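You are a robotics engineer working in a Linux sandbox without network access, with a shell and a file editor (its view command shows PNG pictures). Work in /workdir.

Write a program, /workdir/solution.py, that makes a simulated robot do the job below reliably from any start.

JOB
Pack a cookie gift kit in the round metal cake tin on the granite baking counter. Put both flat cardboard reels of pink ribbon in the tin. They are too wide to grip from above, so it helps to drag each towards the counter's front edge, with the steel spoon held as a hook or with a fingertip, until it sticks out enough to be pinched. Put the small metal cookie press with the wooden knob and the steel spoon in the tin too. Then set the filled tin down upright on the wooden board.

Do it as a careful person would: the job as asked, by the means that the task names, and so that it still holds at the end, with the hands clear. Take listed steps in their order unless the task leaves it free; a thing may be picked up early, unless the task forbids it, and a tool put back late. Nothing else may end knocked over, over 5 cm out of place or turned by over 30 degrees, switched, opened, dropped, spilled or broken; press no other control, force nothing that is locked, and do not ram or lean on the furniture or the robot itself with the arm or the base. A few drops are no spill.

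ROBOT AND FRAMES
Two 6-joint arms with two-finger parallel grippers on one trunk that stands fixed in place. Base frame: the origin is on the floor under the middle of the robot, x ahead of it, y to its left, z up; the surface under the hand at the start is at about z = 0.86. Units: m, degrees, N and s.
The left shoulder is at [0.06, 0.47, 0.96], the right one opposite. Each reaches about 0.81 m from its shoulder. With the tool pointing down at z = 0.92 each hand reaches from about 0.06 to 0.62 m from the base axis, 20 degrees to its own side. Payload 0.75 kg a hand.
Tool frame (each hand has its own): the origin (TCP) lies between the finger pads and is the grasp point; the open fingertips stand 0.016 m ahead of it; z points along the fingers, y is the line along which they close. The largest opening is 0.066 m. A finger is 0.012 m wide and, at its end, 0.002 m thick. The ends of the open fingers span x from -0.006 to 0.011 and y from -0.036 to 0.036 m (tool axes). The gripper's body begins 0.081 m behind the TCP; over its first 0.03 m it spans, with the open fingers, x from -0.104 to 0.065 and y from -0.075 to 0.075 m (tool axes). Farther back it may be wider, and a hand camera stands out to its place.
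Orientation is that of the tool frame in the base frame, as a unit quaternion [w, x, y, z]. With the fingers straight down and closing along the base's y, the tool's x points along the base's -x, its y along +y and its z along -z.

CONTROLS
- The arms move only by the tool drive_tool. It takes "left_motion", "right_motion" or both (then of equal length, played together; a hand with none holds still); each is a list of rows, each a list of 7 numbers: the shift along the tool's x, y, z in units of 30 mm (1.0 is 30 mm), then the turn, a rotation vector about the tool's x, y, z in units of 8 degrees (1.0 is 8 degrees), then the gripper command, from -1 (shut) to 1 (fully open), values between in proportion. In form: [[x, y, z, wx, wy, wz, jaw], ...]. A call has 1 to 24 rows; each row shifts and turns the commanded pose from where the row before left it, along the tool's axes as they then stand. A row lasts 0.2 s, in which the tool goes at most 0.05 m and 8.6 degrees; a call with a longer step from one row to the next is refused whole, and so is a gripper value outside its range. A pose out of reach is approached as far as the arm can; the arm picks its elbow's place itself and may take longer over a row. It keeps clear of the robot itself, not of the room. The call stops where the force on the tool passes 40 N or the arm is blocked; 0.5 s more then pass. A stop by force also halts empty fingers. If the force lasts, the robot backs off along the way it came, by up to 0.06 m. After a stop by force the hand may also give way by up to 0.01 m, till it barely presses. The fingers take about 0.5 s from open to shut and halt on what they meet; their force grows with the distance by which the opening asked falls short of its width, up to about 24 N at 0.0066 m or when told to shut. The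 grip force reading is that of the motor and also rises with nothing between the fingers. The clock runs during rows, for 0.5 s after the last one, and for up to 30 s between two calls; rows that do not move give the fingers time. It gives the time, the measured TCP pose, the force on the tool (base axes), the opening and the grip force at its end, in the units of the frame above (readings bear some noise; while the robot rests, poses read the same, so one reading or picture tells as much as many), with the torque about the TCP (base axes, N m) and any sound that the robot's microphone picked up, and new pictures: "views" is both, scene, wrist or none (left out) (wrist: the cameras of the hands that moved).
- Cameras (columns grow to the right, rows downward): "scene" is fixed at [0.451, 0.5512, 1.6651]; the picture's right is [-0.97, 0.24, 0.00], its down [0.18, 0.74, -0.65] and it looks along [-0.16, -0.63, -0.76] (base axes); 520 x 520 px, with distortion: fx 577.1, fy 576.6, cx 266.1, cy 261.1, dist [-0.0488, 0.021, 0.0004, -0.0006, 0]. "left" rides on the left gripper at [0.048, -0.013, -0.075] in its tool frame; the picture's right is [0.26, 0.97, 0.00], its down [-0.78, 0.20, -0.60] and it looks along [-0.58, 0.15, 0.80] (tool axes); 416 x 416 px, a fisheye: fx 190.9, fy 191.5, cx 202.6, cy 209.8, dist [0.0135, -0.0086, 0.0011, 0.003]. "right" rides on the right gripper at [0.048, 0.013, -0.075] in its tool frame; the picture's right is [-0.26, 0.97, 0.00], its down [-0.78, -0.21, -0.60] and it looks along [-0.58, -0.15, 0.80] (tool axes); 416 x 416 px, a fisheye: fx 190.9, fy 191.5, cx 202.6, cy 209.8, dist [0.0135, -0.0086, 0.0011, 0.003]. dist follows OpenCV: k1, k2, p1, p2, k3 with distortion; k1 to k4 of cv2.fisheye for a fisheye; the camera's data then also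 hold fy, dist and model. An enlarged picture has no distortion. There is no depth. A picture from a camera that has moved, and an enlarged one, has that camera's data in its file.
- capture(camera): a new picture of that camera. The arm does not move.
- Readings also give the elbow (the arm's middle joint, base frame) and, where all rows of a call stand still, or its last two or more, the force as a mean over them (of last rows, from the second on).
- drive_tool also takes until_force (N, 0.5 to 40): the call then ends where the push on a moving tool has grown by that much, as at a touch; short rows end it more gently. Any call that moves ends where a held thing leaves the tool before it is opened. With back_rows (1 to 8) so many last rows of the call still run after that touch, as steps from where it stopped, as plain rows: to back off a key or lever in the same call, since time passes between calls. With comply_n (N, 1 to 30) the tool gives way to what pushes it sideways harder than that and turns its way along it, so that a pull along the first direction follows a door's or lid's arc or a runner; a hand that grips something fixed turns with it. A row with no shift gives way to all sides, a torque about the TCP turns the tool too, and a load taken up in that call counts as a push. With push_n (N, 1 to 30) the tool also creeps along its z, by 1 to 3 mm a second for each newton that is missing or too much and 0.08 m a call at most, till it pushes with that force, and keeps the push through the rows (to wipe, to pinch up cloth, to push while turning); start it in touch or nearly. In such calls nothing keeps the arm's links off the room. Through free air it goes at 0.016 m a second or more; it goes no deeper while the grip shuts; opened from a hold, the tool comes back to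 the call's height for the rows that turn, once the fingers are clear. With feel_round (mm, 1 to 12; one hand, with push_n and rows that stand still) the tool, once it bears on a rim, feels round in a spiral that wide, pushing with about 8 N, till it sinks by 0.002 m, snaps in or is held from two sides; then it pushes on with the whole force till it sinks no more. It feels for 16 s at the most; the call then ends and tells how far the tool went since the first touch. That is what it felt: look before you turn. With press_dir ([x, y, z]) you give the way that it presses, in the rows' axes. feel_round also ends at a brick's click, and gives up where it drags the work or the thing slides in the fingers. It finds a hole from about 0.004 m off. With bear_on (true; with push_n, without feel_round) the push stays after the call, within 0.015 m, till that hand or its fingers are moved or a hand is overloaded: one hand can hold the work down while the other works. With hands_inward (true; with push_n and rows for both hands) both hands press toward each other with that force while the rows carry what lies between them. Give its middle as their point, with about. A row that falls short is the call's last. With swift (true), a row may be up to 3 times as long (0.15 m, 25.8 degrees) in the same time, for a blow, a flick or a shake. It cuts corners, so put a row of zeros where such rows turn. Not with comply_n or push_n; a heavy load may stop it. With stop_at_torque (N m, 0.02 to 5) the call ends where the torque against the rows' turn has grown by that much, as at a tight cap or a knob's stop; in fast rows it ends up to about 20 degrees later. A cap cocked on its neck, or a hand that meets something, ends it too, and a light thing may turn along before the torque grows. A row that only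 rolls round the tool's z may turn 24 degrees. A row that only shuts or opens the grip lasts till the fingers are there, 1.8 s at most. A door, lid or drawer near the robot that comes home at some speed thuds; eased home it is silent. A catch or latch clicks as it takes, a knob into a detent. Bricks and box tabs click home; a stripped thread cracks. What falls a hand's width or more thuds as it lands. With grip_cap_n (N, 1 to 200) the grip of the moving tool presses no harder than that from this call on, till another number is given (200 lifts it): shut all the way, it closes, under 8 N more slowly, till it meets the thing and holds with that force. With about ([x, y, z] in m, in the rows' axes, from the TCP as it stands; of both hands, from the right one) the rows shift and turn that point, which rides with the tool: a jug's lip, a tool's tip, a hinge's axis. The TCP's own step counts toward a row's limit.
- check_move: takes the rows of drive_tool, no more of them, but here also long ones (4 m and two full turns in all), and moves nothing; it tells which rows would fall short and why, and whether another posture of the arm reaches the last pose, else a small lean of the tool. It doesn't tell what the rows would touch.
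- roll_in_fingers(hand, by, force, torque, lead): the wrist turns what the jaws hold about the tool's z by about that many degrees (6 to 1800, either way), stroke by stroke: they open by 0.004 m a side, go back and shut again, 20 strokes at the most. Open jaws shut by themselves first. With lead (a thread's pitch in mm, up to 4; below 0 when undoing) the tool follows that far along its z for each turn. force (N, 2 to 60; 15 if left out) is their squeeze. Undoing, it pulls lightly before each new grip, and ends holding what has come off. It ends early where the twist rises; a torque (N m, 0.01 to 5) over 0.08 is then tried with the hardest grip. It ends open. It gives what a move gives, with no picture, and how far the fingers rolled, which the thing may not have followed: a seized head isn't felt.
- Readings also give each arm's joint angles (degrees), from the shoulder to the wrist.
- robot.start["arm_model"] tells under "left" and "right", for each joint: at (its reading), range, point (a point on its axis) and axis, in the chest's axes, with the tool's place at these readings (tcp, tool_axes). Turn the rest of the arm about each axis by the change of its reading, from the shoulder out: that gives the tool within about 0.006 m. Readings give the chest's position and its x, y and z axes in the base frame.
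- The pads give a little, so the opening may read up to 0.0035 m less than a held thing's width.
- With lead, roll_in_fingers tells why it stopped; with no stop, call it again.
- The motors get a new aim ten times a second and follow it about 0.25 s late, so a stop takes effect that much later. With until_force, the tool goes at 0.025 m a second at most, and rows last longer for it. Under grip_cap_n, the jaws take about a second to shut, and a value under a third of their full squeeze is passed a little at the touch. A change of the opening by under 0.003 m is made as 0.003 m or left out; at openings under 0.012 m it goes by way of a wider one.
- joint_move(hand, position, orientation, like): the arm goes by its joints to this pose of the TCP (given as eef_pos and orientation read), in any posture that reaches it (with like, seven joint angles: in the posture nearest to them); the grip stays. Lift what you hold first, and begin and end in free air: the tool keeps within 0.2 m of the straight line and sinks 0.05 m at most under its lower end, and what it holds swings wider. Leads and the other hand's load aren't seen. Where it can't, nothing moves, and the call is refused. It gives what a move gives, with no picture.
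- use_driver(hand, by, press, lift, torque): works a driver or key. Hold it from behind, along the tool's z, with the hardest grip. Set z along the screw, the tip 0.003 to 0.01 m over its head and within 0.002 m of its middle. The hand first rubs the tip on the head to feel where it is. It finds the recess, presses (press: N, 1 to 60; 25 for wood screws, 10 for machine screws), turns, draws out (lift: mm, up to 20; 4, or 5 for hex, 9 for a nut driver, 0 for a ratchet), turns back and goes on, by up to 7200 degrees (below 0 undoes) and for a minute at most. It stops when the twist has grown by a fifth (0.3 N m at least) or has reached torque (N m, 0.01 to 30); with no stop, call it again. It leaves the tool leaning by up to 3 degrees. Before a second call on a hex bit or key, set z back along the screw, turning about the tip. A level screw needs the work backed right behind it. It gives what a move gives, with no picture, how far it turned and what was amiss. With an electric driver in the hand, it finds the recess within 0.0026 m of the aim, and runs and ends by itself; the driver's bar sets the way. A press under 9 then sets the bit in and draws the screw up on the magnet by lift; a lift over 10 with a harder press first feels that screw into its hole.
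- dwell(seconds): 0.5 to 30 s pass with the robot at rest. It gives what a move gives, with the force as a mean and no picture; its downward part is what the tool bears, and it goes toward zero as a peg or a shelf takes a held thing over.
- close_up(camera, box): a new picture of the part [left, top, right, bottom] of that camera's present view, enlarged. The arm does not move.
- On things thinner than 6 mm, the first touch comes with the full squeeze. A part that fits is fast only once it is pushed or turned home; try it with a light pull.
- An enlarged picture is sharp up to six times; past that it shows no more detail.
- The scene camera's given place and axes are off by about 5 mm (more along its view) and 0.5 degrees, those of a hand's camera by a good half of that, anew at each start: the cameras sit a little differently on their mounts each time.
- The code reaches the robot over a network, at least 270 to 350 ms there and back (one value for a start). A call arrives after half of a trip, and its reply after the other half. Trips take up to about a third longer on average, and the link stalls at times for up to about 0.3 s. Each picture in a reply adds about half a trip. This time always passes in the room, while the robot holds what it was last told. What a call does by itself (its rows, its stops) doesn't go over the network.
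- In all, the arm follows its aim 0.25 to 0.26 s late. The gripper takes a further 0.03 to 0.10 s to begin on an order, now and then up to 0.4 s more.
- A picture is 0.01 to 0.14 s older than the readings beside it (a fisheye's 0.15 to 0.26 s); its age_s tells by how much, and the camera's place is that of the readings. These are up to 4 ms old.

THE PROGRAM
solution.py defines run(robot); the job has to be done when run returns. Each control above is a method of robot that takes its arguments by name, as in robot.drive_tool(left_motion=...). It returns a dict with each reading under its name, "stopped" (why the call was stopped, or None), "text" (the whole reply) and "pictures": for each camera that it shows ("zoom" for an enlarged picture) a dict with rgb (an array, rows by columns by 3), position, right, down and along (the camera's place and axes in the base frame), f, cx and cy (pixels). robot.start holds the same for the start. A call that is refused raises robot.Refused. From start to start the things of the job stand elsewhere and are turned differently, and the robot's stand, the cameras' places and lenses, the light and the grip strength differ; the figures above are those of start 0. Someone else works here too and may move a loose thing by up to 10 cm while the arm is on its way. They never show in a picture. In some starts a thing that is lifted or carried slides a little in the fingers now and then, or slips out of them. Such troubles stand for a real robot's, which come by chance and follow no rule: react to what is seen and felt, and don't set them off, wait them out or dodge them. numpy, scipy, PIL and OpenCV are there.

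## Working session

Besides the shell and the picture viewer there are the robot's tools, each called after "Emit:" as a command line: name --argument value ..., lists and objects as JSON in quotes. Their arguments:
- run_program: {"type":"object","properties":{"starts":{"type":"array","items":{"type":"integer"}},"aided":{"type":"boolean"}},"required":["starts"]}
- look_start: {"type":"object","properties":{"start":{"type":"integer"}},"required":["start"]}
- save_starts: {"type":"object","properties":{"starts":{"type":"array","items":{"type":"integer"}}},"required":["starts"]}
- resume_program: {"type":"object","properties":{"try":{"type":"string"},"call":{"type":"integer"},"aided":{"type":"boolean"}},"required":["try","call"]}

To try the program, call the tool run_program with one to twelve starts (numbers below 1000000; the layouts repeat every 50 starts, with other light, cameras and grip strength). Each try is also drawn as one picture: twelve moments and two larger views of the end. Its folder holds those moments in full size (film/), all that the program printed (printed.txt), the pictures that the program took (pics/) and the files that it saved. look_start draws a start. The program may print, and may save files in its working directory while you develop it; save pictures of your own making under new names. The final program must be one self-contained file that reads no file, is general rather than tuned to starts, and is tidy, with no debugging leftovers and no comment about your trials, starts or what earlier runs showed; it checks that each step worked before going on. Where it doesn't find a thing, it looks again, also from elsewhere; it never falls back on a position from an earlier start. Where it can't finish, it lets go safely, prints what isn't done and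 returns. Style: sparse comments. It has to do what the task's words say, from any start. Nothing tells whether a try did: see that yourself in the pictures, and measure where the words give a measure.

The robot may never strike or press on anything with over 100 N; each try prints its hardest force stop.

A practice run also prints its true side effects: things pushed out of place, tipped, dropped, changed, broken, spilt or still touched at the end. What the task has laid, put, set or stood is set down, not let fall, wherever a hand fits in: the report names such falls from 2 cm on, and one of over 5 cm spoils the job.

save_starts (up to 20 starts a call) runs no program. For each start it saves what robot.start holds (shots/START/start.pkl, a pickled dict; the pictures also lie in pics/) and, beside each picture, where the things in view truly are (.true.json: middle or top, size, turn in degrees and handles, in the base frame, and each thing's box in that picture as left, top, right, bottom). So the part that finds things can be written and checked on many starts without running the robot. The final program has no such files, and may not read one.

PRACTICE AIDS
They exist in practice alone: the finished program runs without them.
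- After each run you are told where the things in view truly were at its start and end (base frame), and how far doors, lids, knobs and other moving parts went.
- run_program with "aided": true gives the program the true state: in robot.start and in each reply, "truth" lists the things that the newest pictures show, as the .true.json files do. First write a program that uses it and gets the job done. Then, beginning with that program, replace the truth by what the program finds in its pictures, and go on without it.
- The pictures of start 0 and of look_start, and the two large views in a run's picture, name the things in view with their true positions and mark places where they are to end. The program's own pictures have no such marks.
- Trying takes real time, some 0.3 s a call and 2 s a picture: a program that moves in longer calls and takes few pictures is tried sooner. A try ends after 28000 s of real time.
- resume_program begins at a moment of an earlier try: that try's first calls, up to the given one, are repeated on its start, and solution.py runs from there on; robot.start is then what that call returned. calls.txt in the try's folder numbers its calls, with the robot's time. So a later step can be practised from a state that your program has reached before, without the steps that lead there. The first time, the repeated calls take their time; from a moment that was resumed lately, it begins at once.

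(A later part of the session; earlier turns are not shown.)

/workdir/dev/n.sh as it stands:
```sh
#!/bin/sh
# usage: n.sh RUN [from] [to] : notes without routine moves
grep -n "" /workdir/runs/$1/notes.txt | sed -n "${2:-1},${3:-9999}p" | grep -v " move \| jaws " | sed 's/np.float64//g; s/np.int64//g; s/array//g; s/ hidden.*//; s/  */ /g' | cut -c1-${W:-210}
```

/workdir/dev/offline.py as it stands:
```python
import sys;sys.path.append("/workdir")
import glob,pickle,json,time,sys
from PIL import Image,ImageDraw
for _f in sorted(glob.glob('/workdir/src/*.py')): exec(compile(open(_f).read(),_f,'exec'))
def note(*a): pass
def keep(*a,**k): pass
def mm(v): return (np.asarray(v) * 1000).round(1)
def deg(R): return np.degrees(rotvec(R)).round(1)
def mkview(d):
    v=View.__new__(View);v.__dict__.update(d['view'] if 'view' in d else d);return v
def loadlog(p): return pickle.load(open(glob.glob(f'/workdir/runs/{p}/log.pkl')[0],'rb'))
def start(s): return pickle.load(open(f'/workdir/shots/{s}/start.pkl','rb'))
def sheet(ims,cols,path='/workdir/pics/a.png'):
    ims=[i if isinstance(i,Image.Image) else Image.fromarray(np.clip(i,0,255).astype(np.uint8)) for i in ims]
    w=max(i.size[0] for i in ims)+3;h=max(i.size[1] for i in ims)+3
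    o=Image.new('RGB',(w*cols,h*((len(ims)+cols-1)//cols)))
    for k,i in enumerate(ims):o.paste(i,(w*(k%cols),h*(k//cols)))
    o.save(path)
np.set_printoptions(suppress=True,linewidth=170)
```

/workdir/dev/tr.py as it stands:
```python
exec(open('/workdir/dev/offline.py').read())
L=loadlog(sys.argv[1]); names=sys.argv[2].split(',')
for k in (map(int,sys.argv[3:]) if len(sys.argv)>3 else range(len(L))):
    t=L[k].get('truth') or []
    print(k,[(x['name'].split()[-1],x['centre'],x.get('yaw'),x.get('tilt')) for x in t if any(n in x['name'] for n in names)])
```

```bash
cd /workdir && for s in 2 4 5 6; do echo "--- $s"; n=$(grep -n "^carry left" runs/012_start$s/notes.txt | head -1 | cut -d: -f1); W=250 sh dev/n.sh 012_start$s $n | grep -v " look \|press down" | head -42; done
```

```text
--- 2
298:carry left (121.00005661135026, 90, 0) [0.475 0.155] 60
301: seen tin [ 0.3794 -0.0604] 0 0.28 gone 1.1
302: seen reel [ 0.4068 -0.0939] 0 0.19 gone 2.6
303: seen press [ 0.3357 -0.0605] 0 0.24 gone 0.9
306: seen tin [ 0.3803 -0.0601] 0 0.1 gone 0.9
307: seen reel [ 0.4065 -0.0936] 0 0.19 gone 0.4
316:swing (-6, -4) 0.12
320: board shows 69 0 0 421
326:left RESYNC [ 0.19802692 1.76418831 -3.75547322 -0.74052535 2.10108462 0.09150914]
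328: seen tin [0.4714 0.1519] 0 0.13 gone 4.7
329: seen reel [0.5125 0.162 ] 0 0.4 gone 3.4
330: seen press [0.4528 0.1147] 0 0.36 gone 3.3
333: seen tin [0.4706 0.1537] 0 0.12 gone 1.9
334: seen reel [0.5127 0.1635] 0 0.22 gone 1.5
335: seen press [0.4518 0.1154] 0 0.19 gone 1.3
336: board shows 43 0 35 901
337:TROUBLE the board does not show under the tin
353: board shows 37 0 0 778
354: board shows 8 0 10 724
355: board shows 27 0 12 839
356: board shows 0 0 10 53
357: board shows 0 0 4 206
358: board shows 10 0 0 500
359:survey [-0.002 0.269] [('tin', ([0.471 , 0.1533]), 0.11, 0), ('press', ([0.4582, 0.117 ]), (0.18), 0), ('spoon', ([0.4973, 0.1622]), 0, 172), ('reel', ([0.52 , 0.1675]), (0.14), 0), ('reel', ([0.4385, 0.1858]), 0, 60)]
378:survey [-0.002 0.269] [('tin', ([0.4838, 0.1597]), 0.08, 0), ('press', ([0.3849, 0.1139]), (0.28), 0), ('spoon', ([0.5102, 0.1686]), 0, 172), ('reel', ([0.52 , 0.1675]), (0.14), 0), ('reel', ([0.4513, 0.1923]), 0, 60)]
379:===== the press in the tin
381:press left 10
385: seen tin [0.4758 0.1568] 0 0.02 gone 8.5
386: seen reel [0.5277 0.1662] 0 0.1 gone 7.8
387: seen press [0.3771 0.0991] 0 0.24 gone 16.7
388:MOVED the press has moved
389:===== the press in the tin
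391:press left 0
394: seen reel [0.5257 0.1684] 0 0.1 gone 2.9
395: seen press [0.3829 0.099 ] 0 0.23 gone 5.8
400:TROUBLE the press is not in the fingers
418:survey [-0.002 0.269] [('tin', ([0.4908, 0.1544]), 0.04, 0), ('press', ([0.3908, 0.2051]), (0.14), 0), ('spoon', ([0.5171, 0.1634]), 0, 172), ('reel', ([0.461 , 0.1254]), (0.13), 0), ('reel', ([0.5318, 0.1682]), (0.13), 0)]
437:survey [-0.002 0.269] [('tin', ([0.4908, 0.1544]), 0.04, 0), ('board', ([0.498, 0.159]), 0.22, 0), ('press', ([0.4623, 0.1131]), (0.14), 0), ('spoon', ([0.5171, 0.1634]), 0, 172), ('reel', ([0.5235, 0.1642]), (0.17), 0), ('reel', ([0.4552, 0.1228
--- 4
300:carry left (117.95800990773634, 90, 0) [0.42043098 0.14230932] 60
303: seen board [0.4439 0.1518] 2 1.34 gone 3.5
304: seen tin [ 0.326 -0.0334] 0 0.18 gone 1.2
305: seen reel [ 0.3635 -0.0585] 0 0.32 gone 0.9
308: seen reel [ 0.3635 -0.0566] 0 0.22 gone 1.9
316:swing (-5, -3) 0.08
321: board shows 86 0 0 399
328: seen tin [0.4152 0.1352] 0 0.06 gone 8.8
329: seen reel [0.4552 0.152 ] 0 0.37 gone 4.2
330: seen press [0.3986 0.0913] 0 0.26 gone 1.2
333: seen tin [0.4133 0.1329] 0 0.04 gone 3.0
334: seen reel [0.4538 0.1528] 0 0.16 gone 1.6
335: seen press [0.3839 0.1703] 0 0.16 gone 80.3
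336: board shows 80 0 36 946
337:TROUBLE the board does not show under the tin
353: board shows 61 1 31 987
354: board shows 37 7 19 596
355: board shows 31 0 35 1004
356: board shows 20 126 39 43
357: board shows 0 67 32 90
358: board shows 0 0 0 486
359:survey [-0.006 0.218] [('tin', ([0.414, 0.136]), 0.15, 0), ('board', ([0.5458, 0.4214]), 0.37, -60), ('press', ([0.3955, 0.0906]), (0.28), 0), ('spoon', ([0.4394, 0.1264]), 0, 150), ('reel', ([0.4599, 0.1569]), (0.14), 0), ('reel', ([0.3912, 0.10
360:===== the tin on the board
361:TROUBLE the board is not to be seen
378: board shows 805 57 51 633
379:survey [-0.006 0.218] [('tin', ([0.4174, 0.1431]), 0.08, 0), ('board', ([0.5458, 0.4214]), 0.37, -60), ('press', ([0.3954, 0.0907]), (0.27), 0), ('spoon', ([0.4427, 0.1336]), 0, 150), ('reel', ([0.4601, 0.1569]), (0.14), 0), ('reel', ([0.3909, 0.
380:===== the tin on the board
381:TROUBLE the board is not to be seen
398: board shows 791 42 61 605
399:survey [-0.006 0.218] [('tin', ([0.4171, 0.143 ]), 0.06, 0), ('board', ([0.5458, 0.4214]), 0.37, -60), ('press', ([0.3954, 0.0907]), (0.27), 0), ('spoon', ([0.4425, 0.1335]), 0, 150), ('reel', ([0.46 , 0.157]), (0.13), 0), ('reel', ([0.391, 0.102
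400:===== the tin on the board
401:TROUBLE the board is not to be seen
418: board shows 793 79 70 608
419:survey [-0.006 0.218] [('tin', ([0.417 , 0.1433]), 0.07, 0), ('board', ([0.5458, 0.4214]), 0.37, -60), ('press', ([0.3948, 0.0904]), (0.27), 0), ('spoon', ([0.4424, 0.1337]), 0, 150), ('reel', ([0.4599, 0.1568]), (0.14), 0), ('reel', ([0.3908, 0.
420:===== the tin on the board
421:TROUBLE the board is not to be seen
--- 5
289:carry left (121.38333537632991, 90, 0) [0.485 0.149] 60
292: seen tin [ 0.3889 -0.0683] 0 0.2 gone 0.8
293: seen reel [ 0.4173 -0.098 ] 0 0.16 gone 1.4
294: seen press [ 0.3458 -0.0777] 0 0.19 gone 0.7
297: seen reel [ 0.4171 -0.0981] 0 0.17 gone 0.2
305:swing (-5, 0) 0.16
309: board shows 125 0 0 448
315:left RESYNC [ 0.23276606 2.08838336 -4.67387683 -0.34098709 2.8658603 -0.66764953]
317: seen tin [0.4796 0.148 ] 0 0.11 gone 5.5
318: seen reel [0.5178 0.1612] 0 0.37 gone 4.1
319: seen press [0.4665 0.1064] 0 0.34 gone 1.0
322: seen tin [0.4783 0.1512] 0 0.09 gone 3.4
323: seen reel [0.5179 0.1625] 0 0.18 gone 1.3
324: seen press [0.4666 0.107 ] 0 0.2 gone 0.6
325: board shows 32 0 17 649
326:TROUBLE the board does not show under the tin
342: board shows 51 0 3 709
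343: board shows 31 0 5 758
344: board shows 40 0 9 829
345: board shows 2 0 11 89
346: board shows 4 0 1 327
347: board shows 29 0 0 530
348:survey [0.006 0.276] [('tin', ([0.4778, 0.1482]), 0.14, 0), ('press', ([0.459 , 0.1044]), (0.16), 0), ('spoon', ([0.5054, 0.1557]), 0, 174), ('reel', ([0.5264, 0.1656]), (0.11), 0), ('reel', ([0.4526, 0.1286]), (0.11), 0)]
365:survey [0.006 0.276] [('tin', ([0.4899, 0.1545]), 0.06, 0), ('press', ([0.3893, 0.1083]), (0.22), 0), ('spoon', ([0.5176, 0.162 ]), 0, 174), ('reel', ([0.5277, 0.1607]), (0.12), 0), ('reel', ([0.4526, 0.1286]), (0.11), 0)]
366:===== the press in the tin
368:press left 10
372: seen reel [0.5324 0.1645] 0 0.09 gone 6.0
373: seen press [0.3827 0.0932] 0 0.24 gone 16.5
374:MOVED the press has moved
375:===== the press in the tin
377:press left 0
380: seen reel [0.5317 0.1673] 0 0.09 gone 3.0
381: seen press [0.3888 0.0916] 0 0.24 gone 6.2
388:TROUBLE the press is not in the fingers
422:survey [0.006 0.276] [('tin', ([0.4933, 0.1488]), 0.05, 0), ('press', ([0.3915, 0.1097]), (0.23), 0), ('spoon', ([0.521 , 0.1562]), 0, 174), ('reel', ([0.5294, 0.1686]), (0.12), 0), ('reel', ([0.4592, 0.1249]), (0.11), 0)]
423:===== the press in the tin
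425:press left 10
429: seen press [0.3865 0.093 ] 0 0.18 gone 17.5
430:MOVED the press has moved
431:===== the press in the tin
433:press left 0
436: seen reel [0.5362 0.1689] 0 0.1 gone 6.8
--- 6
296:carry left (112.1024675753657, 90, 0) [0.4574321 0.19198697] 30
299: seen tin [4.155e-01 1.000e-04] 0 0.49 gone 0.3
300: seen reel [ 0.4192 -0.0444] 0 0.18 gone 1.2
301: seen press [0.4583 0.0112] 0 0.27 gone 0.1
304: seen tin [ 0.4157 -0.0022] 0 0.14 gone 2.3
305: seen reel [ 0.4187 -0.0446] 0 0.17 gone 0.4
306: seen press [0.4578 0.0118] 0 0.4 gone 0.7
315:swing (3, 1) 0.26
320: board shows 8 0 37 271
327: seen tin [0.4575 0.189 ] 0 0.12 gone 3.0
328: seen press [0.4886 0.2198] 0 0.48 gone 3.4
331: seen tin [0.4597 0.1895] 0 0.06 gone 2.3
332: seen reel [0.4845 0.153 ] 0 0.17 gone 2.7
333: board shows 63 0 8 609
```

```bash
cd /workdir && n=$(grep -n "^carry left" runs/012_start2/notes.txt | head -1 | cut -d: -f1); sed -n "$((n-8)),352p" runs/012_start2/notes.txt | grep " look " | sed 's/  */ /g' | cut -c1-170; python3 dev/tr.py 012_start2 tin 50 51 52 53 54 55 56 57 58 59 60 2>&1 | cut -c1-100
```

```text
left look 42 108 pos [0.4789 0.1356 1.0175] surprise [1.6 0.4 0.1] [-0.2 0.3 -0.2] hidden [-0.2 9.9 2.3] [-0.9 2.9 1.7]
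left look 43 94 pos [ 0.3337 -0.0364 1.0218] surprise [-0.9 -0.7 -0.2] [ 0.2 -0. 0.1] hidden [ 0.7 11.6 -0.1] [-0.1 3.6 2.1]
left look 44 78 pos [0.3314 0.0093 0.9639] surprise [-0.1 0.3 -0.6] [-0.1 -0.1 0.2] hidden [-0.4 11.4 1.3] [0. 3. 2.5]
left look 45 95 pos [0.3302 0.016 0.9376] surprise [0.4 1.1 0.5] [-0.6 0.4 -0.1] hidden [ 0.1 13. 1.1] [-0.6 3.6 2.7]
left look 46 80 pos [0.3877 0.1508 0.9386] surprise [ 0.7 -0.2 -0.4] [ 0.4 -0.1 0.1] hidden [-0.9 12.2 -0.1] [-0.9 3.1 3.3]
left look 47 69 pos [0.4865 0.1255 1.014 ] surprise [-0.8 0.5 -1.1] [-0.2 -0.4 -0.1] hidden [-0.5 11.1 0.5] [-1.3 2.6 1.6]
left look 48 101 pos [0.3867 0.1365 1.0179] surprise [ 0.2 -0.4 1.6] [0.2 0.2 0.2] hidden [-1.5 10.8 1.8] [-0.9 2.9 2.6]
left look 49 103 pos [0.2965 0.151 1.0806] surprise [-0.5 0.4 0.9] [ 0.2 -0.3 -0.1] hidden [-2.2 11.4 2.4] [-0.3 2.8 2.2]
left look 50 111 pos [0.4196 0.0585 1.0585] surprise [-0.4 -1. -0.7] [-0.1 -0.1 0. ] hidden [-0.9 11.1 -0.4] [-1. 2.8 2.1]
left look 51 140 pos [0.3314 0.0698 1.0788] surprise [0.1 0.2 0.3] [ 0.1 -0. -0. ] hidden [-1.1 11.3 2.3] [-0.2 2.5 1.8]
right look 52 179 pos [ 0.3625 -0.3103 1.0807] surprise [ 1. -0.7 0.9] [ 0.1 -0. 0. ] hidden [-0.9 2.7 2.7] [-1.9 0.3 0.1]
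right look 53 174 pos [ 0.4754 -0.1813 1.0564] surprise [0.2 0.1 0.3] [-0.1 -0.1 -0. ] hidden [-0.4 3.2 1.6] [-2. -0.1 -0. ]
right look 54 121 pos [ 0.3401 -0.0777 1.0785] surprise [-0.5 0.3 -0.5] [0.1 0.1 0.1] hidden [0.2 4.3 1.5] [-1.8 -0.5 -0.1]
50 [('tin', [0.472, 0.147, 0.902], 151.0, 0)]
51 [('tin', [0.472, 0.147, 0.902], 151.0, 0)]
52 [('tin', [0.472, 0.147, 0.902], 151.0, 0)]
53 [('tin', [0.472, 0.147, 0.902], 151.0, 0)]
54 [('tin', [0.472, 0.147, 0.902], 151.0, 0)]
55 [('tin', [0.472, 0.147, 0.902], 151.0, 0)]
56 [('tin', [0.472, 0.147, 0.902], 151.0, 0)]
57 [('tin', [0.472, 0.147, 0.902], 151.0, 0)]
58 [('tin', [0.472, 0.147, 0.902], 151.0, 0)]
59 [('tin', [0.472, 0.147, 0.902], 151.0, 0)]
60 [('tin', [0.472, 0.147, 0.902], 151.0, 0)]
```

```bash
cd /workdir && n=$(grep -n "TROUBLE" runs/012_start2/notes.txt | head -1 | cut -d: -f1); sed -n "$((n-22)),$((n+3))p" runs/012_start2/notes.txt | sed 's/  */ /g;s/hidden.*//' | cut -c1-170; grep -n "^survey\|=====\|^spoon\|spoon in tin\|^lay\|^press [lr]\|^carry" runs/012_start2/notes.txt | sed 's/np.float64//g; s/np.int64//g; s/array//g; s/  */ /g' | cut -c1-150 | head -40
```

```text
right jaws 0.024 w 0.0241 0.0 pos [ 0.3126 -0.1125 0.9031] F [2.1 3.4 1.1]
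right move [ 0.3118 -0.1137 0.962 ] err [ 0.5 -0.9 -3.8] [ 0.1 -0.7 -0.4] F [-0.2 0.3 -8.2] w 0.0241 0.1
right jaws 0.066 w 0.0657 0.0 pos [ 0.3117 -0.1136 0.9614] F [ 2.3 5. -3.6]
right move [ 0.3822 -0.0937 1.0141] err [-0.7 -0.5 -2. ] [ 0.2 -0.2 0.1] F [-14.2 -16.7 -7.5] w 0.0657 0.0
right look 30 129 pos [ 0.3811 -0.0938 1.0125] surprise [-1. -0.3 -0.2] [ 0. -0.1 -0. ] 
 seen tin [ 0.3798 -0.0598] 0 0.4 gone 0.3
 seen reel [ 0.4062 -0.0921] 0 0.32 gone 1.8
 seen reel [ 0.3932 -0.0153] 0 0.37 gone 1.8
 seen press [ 0.3355 -0.0609] 0 0.42 gone 0.9
===== the spoon in the tin
spoon down left (0, -12, 0) 13.1 16.1 [-0.33 0.92 -0.21]
spoon left (0, -12, 0)
right move [ 0.1 -0.27 1.12] err [-2.8 0.6 3.9] [ 0.5 -0.7 -0.6] F [2.3 9.2 6.6] w 0.0657 0.1
left move [0.3066 0.1621 0.9533] err [-0.5 0.8 1.1] [ 0.1 -0. -0.4] F [-8.5 9.7 -2. ] w 0.066 0.1
left look 31 139 pos [0.3073 0.1624 0.9538] surprise [ 0.6 0.3 -0.7] [0.2 0.2 0.2] 
 seen spoon [0.3115 0.1432] 112 1.94 gone 4.0
left jaws 0.026 w 0.026 0.1 pos [0.309 0.161 0.9544] F [-5.1 4.4 1.2]
left move [0.3079 0.1518 0.8897] err [-0.5 1.1 1.3] [-0.2 -0.1 0.5] F [ 2.9 -1.6 6.8] w 0.026 0.1
left move [0.3091 0.149 0.873 ] err [-0.1 0.4 4.8] [-0.3 -0.2 0.3] F [-4.5 7.4 16.8] w 0.026 0.0
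left jaws 0 w 0.0066 28.4 pos [0.3094 0.1481 0.8777] F [-2.5 6. 15.5]
left STOPPED stopped in row 3 (left hand): the held thing left the tool; the commanded pose is now the measured one [0.1 0. 0.7] 0.0 [('stopped', 'stopped in row 3 (left 
left move [0.3091 0.149 0.9 ] err [ 0.2 -1.7 -0.6] [-0.3 -0.1 -0.1] F [0.1 0. 0.7] w 0.0 21.8
TROUBLE the left arm stopped: stopped in row 3 (left hand): the held thing left the tool; the commanded pose is now the measured one
right jaws 0.066 w 0.0657 0.1 pos [ 0.0957 -0.2715 1.1237] F [-1.1 0. 1.1]
left jaws 0.018 w 0.018 0.1 pos [0.3092 0.1473 0.8993] F [ 1.8 -3. 2. ]
left move [0.3093 0.1473 0.97 ] err [ -1.1 1.8 -11.9] [ 1.3 0.8 -0.2] F [-0.4 0.6 -9.6] w 0.018 0.0
20:survey [-0.002 0.269] [('tin', ([ 0.5292, -0.1259]), 0.17, 0), ('board', ([0.496, 0.167]), 1.56, 0), ('press', ([0.4552, 0.0254]), (0.2), 0), ('spo
23:===== both reels in the tin
39:===== both reels in the tin
41:lay ((0), 25.384434632093214, 10) 13.6
53:lay ((0), 25.384434632093214, 10) 13.6
73:===== both reels in the tin
91:===== both reels in the tin
107:lay ((45), 42.83914686477084, 10) 1.5
118:lay ((45), 42.83914686477084, 10) 1.5
140:===== the press in the tin
158:press right 18
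192:===== the spoon in the tin
193:carry right (-143.77756382090132, 90, 0) [ 0.38 -0.06] 0
226:===== the spoon in the tin
227:spoon down left (0, -12, 0) 13.1 16.1 [-0.33 0.92 -0.21]
228:spoon left (0, -12, 0)
258:survey [-0.002 0.269] [('tin', ([ 0.3784, -0.0587]), 0.16, 0), ('board', ([0.4955, 0.165 ]), 1.56, 0), ('press', ([ 0.3349, -0.0602]), (0.22), 0),
259:===== the spoon in the tin
260:spoon down left (0, -12, 0) 13.1 16.1 [-0.33 0.92 -0.21]
261:spoon left (0, -12, 0)
272:spoon down left (0, -12, 0) 13.1 16.1 [-0.33 0.92 -0.21]
292: spoon in tin 0.45 112 110
293:===== the tin on the board
298:carry left (121.00005661135026, 90, 0) [0.475 0.155] 60
359:survey [-0.002 0.269] [('tin', ([0.471 , 0.1533]), 0.11, 0), ('press', ([0.4582, 0.117 ]), (0.18), 0), ('spoon', ([0.4973, 0.1622]), 0, 172), ('re
378:survey [-0.002 0.269] [('tin', ([0.4838, 0.1597]), 0.08, 0), ('press', ([0.3849, 0.1139]), (0.28), 0), ('spoon', ([0.5102, 0.1686]), 0, 172), ('re
379:===== the press in the tin
381:press left 10
389:===== the press in the tin
391:press left 0
418:survey [-0.002 0.269] [('tin', ([0.4908, 0.1544]), 0.04, 0), ('press', ([0.3908, 0.2051]), (0.14), 0), ('spoon', ([0.5171, 0.1634]), 0, 172), ('re
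437:survey [-0.002 0.269] [('tin', ([0.4908, 0.1544]), 0.04, 0), ('board', ([0.498, 0.159]), 0.22, 0), ('press', ([0.4623, 0.1131]), (0.14), 0), ('spo
```

```bash
cd /workdir && ls && wc -l src/*.py && cat build.sh && cat dev/ed.py && cat src/00_head.py src/10_view.py
```

```text
__pycache__
build.sh
camlib.py
dev
pics
reg0.py
runs
shots
solution.py
src
start0
summ.py
   92 src/00_head.py
  204 src/10_view.py
  351 src/15_find.py
   53 src/17_room.py
   57 src/20_arm.py
  316 src/25_hand.py
  245 src/30_job.py
  625 src/40_steps.py
 1943 total
#!/bin/sh
cd /workdir; cat src/00_head.py dev/devtools.py $(ls src/*.py | tail -n +2) $1 > solution.py; python3 -m py_compile solution.py
def sub(p,a,b,n=1):
    p='/workdir/src/'+p; s=open(p).read(); assert a in s,(p,a); open(p,'w').write(s.replace(a,b) if n==0 else s.replace(a,b,n))
def cut(p,a,b,new):
    p='/workdir/src/'+p; s=open(p).read(); i=s.index(a); j=s.index(b,i) if b else len(s); open(p,'w').write(s[:i]+new+s[j:])
H,V,F,RM,A,HD,S,J='00_head.py 10_view.py 15_find.py 17_room.py 20_arm.py 25_hand.py 30_job.py 40_steps.py'.split()
"""Pack two ribbon reels, a cookie press and a spoon in a cake tin, and set the tin on the board."""
import collections
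import contextlib
import functools
import itertools

import cv2
import numpy as np
from scipy.ndimage import distance_transform_edt, map_coordinates
from scipy.optimize import least_squares, minimize
from scipy.spatial.transform import Rotation

TOP = 0.86
UP = np.array([0.0, 0.0, 1.0])
DOWN = np.diag([-1.0, 1.0, -1.0])
MAX_OPEN = 0.066
TIP = 0.016
FINGERTIP = np.array([0.003, 0.0, TIP])

REEL_R, REEL_H, RIBBON_R = 0.036, 0.022, 0.0315
TIN_R, TIN_FOOT, TIN_INSIDE, TIN_H, TIN_FLOOR = 0.090, 0.085, 0.082, 0.060, 0.003
PRESS_R, PRESS_H, STAR_H, KNOB_R = 0.030, 0.040, 0.012, 0.011
SPOON_L, BOWL_L, BOWL_W = 0.19, 0.06, 0.04
BOARD_L, BOARD_W, BOARD_H = 0.23, 0.14, 0.012


class Trouble(Exception):
    """A step did not work out."""


class Moved(Trouble):
    """A thing is not where the step was planned for."""


def unit(v):
    v = np.asarray(v, float)
    return v / np.linalg.norm(v, axis=-1, keepdims=True)


def turn(axis, degrees):
    return cv2.Rodrigues(np.asarray(axis, float) * np.radians(degrees))[0]


def rotvec(R):
    return Rotation.from_matrix(R).as_rotvec()


def heading(degrees):
    a = np.radians(degrees)
    return np.stack([np.cos(a), np.sin(a), np.zeros_like(a)], -1)


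def bearing(v):
    return float(np.degrees(np.arctan2(v[1], v[0])))


def wrap(degrees):
    return (degrees + 180) % 360 - 180


def at(xy, z):
    return np.array([xy[0], xy[1], z], float)


def apart(a, b):
    return float(np.hypot(a[0] - b[0], a[1] - b[1]))


def angle_about(axis, a, b):
    a, b = a - axis * (a @ axis), b - axis * (b @ axis)
    return float(np.degrees(np.arctan2(axis @ np.cross(a, b), a @ b)))


def tool_frame(yaw, lean=0.0, roll=0.0):
    """Fingers down, then leaning toward the heading `yaw`, then rolled about themselves."""
    return turn(UP, yaw) @ turn([0, -1, 0], lean) @ DOWN @ turn(UP, roll)


def choose(options, room, enough, least):
    """The first option with enough room, else the roomiest one above `least`, else None."""
    best = None
    for option in options:
        r = room(option)
        if r >= enough:
            return option
        if r > least:
            best, least = option, r
    return best


def blur(image, sigma):
    return cv2.GaussianBlur(image, (0, 0), sigma)


# ---------------------------------------------------------------- pictures

class View:
    """A picture with its camera's pose."""

    def __init__(self, pic):
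        self.rgb = np.ascontiguousarray(pic["rgb"])
        self.p = np.array(pic["position"], float)
        self.R = Rotation.from_matrix(np.stack([pic["right"], pic["down"], pic["along"]], 1)).as_matrix()
        self.f = np.array([pic["f"], pic.get("fy", pic["f"])], float)
        self.c = np.array([pic["cx"], pic["cy"]], float)
        self.fisheye = pic.get("model") == "fisheye"
        self.k = np.array(pic.get("dist", np.zeros(5)), float)
        self.size = self.rgb.shape[0]
        self.balance = np.ones(3, np.float32)
        self.located = 0
        self.usable = np.zeros(self.rgb.shape[:2], np.uint8)
        if self.fisheye:
            cv2.circle(self.usable, tuple(int(v) for v in self.c), int(0.52 * self.size), 1, -1)
        else:
            self.usable[:] = 1
        self.usable[:2] = self.usable[-2:] = self.usable[:, :2] = self.usable[:, -2:] = 0

    def _stretch(self, r2):
        k = self.k
        if self.fisheye:
            return 1 + r2 * (k[0] + r2 * (k[1] + r2 * (k[2] + r2 * k[3])))
        return 1 + r2 * (k[0] + r2 * (k[1] + r2 * k[4]))

    def pixels_local(self, c):
        r = np.hypot(c[..., 0], c[..., 1]) + 1e-12
        a = np.arctan2(r, c[..., 2])
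        a = np.minimum(a, 1.5) if self.fisheye else np.tan(np.minimum(a, 1.35))
        return c[..., :2] * (a * self._stretch(a * a) / r)[..., None] * self.f + self.c

    def pixels(self, points):
        return self.pixels_local((np.asarray(points, float) - self.p) @ self.R)

    def rays_local(self, uv):
        d = (np.asarray(uv, float) - self.c) / self.f
        r = np.hypot(d[..., 0], d[..., 1]) + 1e-12
        a = r
        for _ in range(6):
            a = r / self._stretch(a * a)
        if not self.fisheye:
            a = np.arctan(a)
        return np.concatenate([d * (np.sin(a) / r)[..., None], np.cos(a)[..., None]], -1)

    def on_level(self, uv, z):
        rays = self.rays_local(uv) @ self.R.T
        return self.p + rays * ((z - self.p[2]) / np.minimum(rays[..., 2:], -1e-3))

    def colours(self, points):
        """The colours at a 2D array of points in space, their pixels, and which of them are in view."""
        uv = self.pixels(points).astype(np.float32)
        rgb = cv2.remap(self.rgb, uv[..., 0], uv[..., 1], cv2.INTER_CUBIC) * self.balance
        return rgb, uv, cv2.remap(self.usable, uv[..., 0], uv[..., 1], cv2.INTER_NEAREST) > 0

    def plan_view(self, grid, z):
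        """The picture as seen from straight above at height z: colours, pixels, and pixels per millimetre."""
        rgb, uv, seen = self.colours(grid.points(z))
        du, dv = np.gradient(uv, axis=0), np.gradient(uv, axis=1)
        area = np.abs(du[..., 0] * dv[..., 1] - du[..., 1] * dv[..., 0])
        finest = np.sqrt((du ** 2).sum(-1) + (dv ** 2).sum(-1) + 1e-12)
        return rgb, uv, area / finest * (1.41e-3 / grid.step) * seen

    def adapt(self):
        """Scale the colours so that the granite is a middle grey."""
        rgb, _, detail = self.plan_view(Grid(0.20, 0.70, -0.55, 0.35, 0.002), TOP)
        grain = grain_of(rgb, 0.7) * cv2.erode((detail > 0.2).astype(np.uint8), np.ones((9, 9)))
        if (grain > 0).sum() > 500:
            stone = rgb[grain > np.percentile(grain[grain > 0], 60)]
            tint = np.median((stone + 8) / (stone + 8).mean(1, keepdims=True), 0)
            self.balance = (self.balance * 120 / (tint * np.median(stone.mean(1)) + 1)).astype(np.float32)


class Grid:
    """A level lattice: rows run along x, columns along y."""

    def __init__(self, x0, x1, y0, y1, step=0.001):
        self.origin, self.step = np.array([x0, y0], float), step
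        self.shape = (int(round((x1 - x0) / step)), int(round((y1 - y0) / step)))

    @classmethod
    def around(cls, xy, half, step=0.001):
        return cls(xy[0] - half, xy[0] + half, xy[1] - half, xy[1] + half, step)

    def points(self, z):
        i, j = np.ogrid[:self.shape[0], :self.shape[1]]
        return np.stack(np.broadcast_arrays(self.origin[0] + i * self.step, self.origin[1] + j * self.step, z), -1)

    def place(self, ij):
        return self.origin + np.asarray(ij, float) * self.step

    def index(self, xy):
        return (np.asarray(xy, float)[..., :2] - self.origin) / self.step

    def read(self, image, xy):
        ij = self.index(xy)
        return map_coordinates(image, ij.reshape(-1, 2).T, order=1, mode="nearest").reshape(ij.shape[:-1])


def log_grey(rgb):
    return np.log(np.maximum(rgb.mean(-1), 0).astype(np.float32) + 12)


def grain_of(rgb, sigma):
    g = log_grey(rgb)
    return blur(np.minimum(np.abs(blur(g, sigma) - blur(g, 2.5 * sigma)), 0.12), 2 * sigma)


def roughness(view):
    """Contrast in all directions at once: 1 on granite, 0 on smooth things and along their edges."""
    gx, gy = np.gradient(blur(np.sqrt((view.rgb * view.balance).mean(-1) + 10), 0.6))
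    a, b, c = (blur(m, 1.7) for m in (gx * gx, gx * gy, gy * gy))
    least = np.sqrt(np.maximum((a + c) / 2 - np.hypot((a - c) / 2, b), 0))
    return np.clip(2 * least / np.percentile(least[view.usable > 0], 70) - 0.6, 0, 1).astype(np.float32)


def speckle(rgb):
    """The granite's pattern in a 1 mm plan view, levelled to unit contrast."""
    g = log_grey(rgb)
    d = np.clip(blur(g, 1.1) - blur(g, 4.5), -0.4, 0.4)
    return d / np.sqrt(blur(d * d, 7) + 0.025 ** 2)


class Counter:
    """A map of the granite's pattern. The arms' readings are some degrees off; this map tells where a camera is."""
    PATCH = 14

    def __init__(self):
        self.grid = Grid(0.14, 0.76, -0.56, 0.46)
        self.total = np.zeros(self.grid.shape, np.float32)
        self.weight = np.zeros(self.grid.shape, np.float32)
        self.pattern = self.total.copy()

    def add(self, view, trust=1.0):
        rgb, _, detail = view.plan_view(self.grid, TOP)
        pattern = speckle(rgb)
        weight = cv2.erode(np.clip(detail - 0.25, 0, 0.6).astype(np.float32), np.ones((7, 7))) * trust
        weight *= blur((np.abs(pattern) > 0.5).astype(np.float32), 4) ** 2
        self.total += pattern * weight
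        self.weight += weight
        self.pattern = self.total / (self.weight + 1e-3)

    def _matches(self, view, search):
        h, whole = self.PATCH, self.grid
        span = int(np.clip(2600 * (view.p[2] - TOP), 130, 330))
        centre = whole.index(view.p).astype(int)
        lo, hi = np.maximum(centre - span, 0), np.minimum(centre + span, whole.shape)
        if (hi - lo < 4 * h).any():
            return np.zeros((0, 3)), np.zeros((0, 2))
        a, b = whole.place(lo), whole.place(hi)
        rgb, uv, detail = view.plan_view(Grid(a[0], b[0], a[1], b[1]), TOP)
        pattern = speckle(rgb)
        good = cv2.erode((detail > 0.22).astype(np.uint8), np.ones((2 * h + 1, 2 * h + 1)), borderValue=0)
        good = (good > 0) & (cv2.blur((np.abs(pattern) > 0.5).astype(np.float32), (2 * h, 2 * h)) > 0.45)
        pitch = int(np.clip(np.sqrt(good.sum() / 220), 6, 30))
        padded = cv2.copyMakeBorder(self.pattern, *[search] * 4, cv2.BORDER_CONSTANT)
        places, pixels = [], []
        for i, j in np.argwhere(good[::pitch, ::pitch]) * pitch:
            mi, mj = i + lo[0], j + lo[1]
            fit = cv2.matchTemplate(padded[mi - h:mi + h + 2 * search + 1, mj - h:mj + h + 2 * search + 1],
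                                    pattern[i - h:i + h + 1, j - h:j + h + 1], cv2.TM_CCOEFF_NORMED)
            u, v = np.unravel_index(fit.argmax(), fit.shape)
            if fit[u, v] < 0.5 or not (0 < u < 2 * search and 0 < v < 2 * search):
                continue
            du = (fit[u + 1, v] - fit[u - 1, v]) / (4 * fit[u, v] - 2 * fit[u + 1, v] - 2 * fit[u - 1, v] + 1e-9)
            dv = (fit[u, v + 1] - fit[u, v - 1]) / (4 * fit[u, v] - 2 * fit[u, v + 1] - 2 * fit[u, v - 1] + 1e-9)
            places.append(at(whole.place([mi + u + du - search, mj + v + dv - search]), TOP))
            pixels.append(uv[i, j])
        return np.array(places).reshape(-1, 3), np.array(pixels).reshape(-1, 2)

    def locate(self, view, search):
        """Correct the view's pose by the map. Returns the number of patches that agree, 0 on failure."""
        p0, R0 = view.p, view.R
        v = np.zeros(6)
        for reach, scales in ((search, (8, 3, 1)), (8, (2, 0.8)), (3, (0.5,))):
            places, pixels = self._matches(view, reach)
            if len(places) < 8:
                break
            rays = view.rays_local(pixels) @ R0.T

            def misfit(v):
                d = rays @ cv2.Rodrigues(v[3:])[0].T
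                p = p0 + v[:3]
                hit = p + d * ((TOP - p[2]) / np.minimum(d[:, 2:], -1e-3))
                return np.r_[1000 * (hit - places)[:, :2].ravel(), v[:3] / 0.03, v[3:] / 0.1]

            for scale in scales:
                v = least_squares(misfit, v, loss="cauchy", f_scale=scale, x_scale=[1e-3] * 3 + [5e-3] * 3).x
            agree = np.hypot(*misfit(v)[:-6].reshape(-1, 2).T) < 1.2 * reach / 3
            slopes = np.array([(misfit(v + e) - misfit(v))[:-6][np.repeat(agree, 2)] for e in 1e-6 * np.eye(6)]) * 1e6
            known = slopes @ slopes.T
            # Where little granite shows, stay near the expected pose.
            v = np.linalg.solve(known + np.diag(np.repeat([0.0004 * search, 0.0012 * search], 3) ** -2), known @ v)
            view.p, view.R = p0 + v[:3], cv2.Rodrigues(v[3:])[0] @ R0
        else:
            if agree.sum() >= max(20, 0.4 * len(agree)) and np.linalg.eigvalsh(np.cov(places[agree, :2].T))[0] > 0.012 ** 2:
                return int(agree.sum())
        view.p, view.R = p0, R0
        return 0
```

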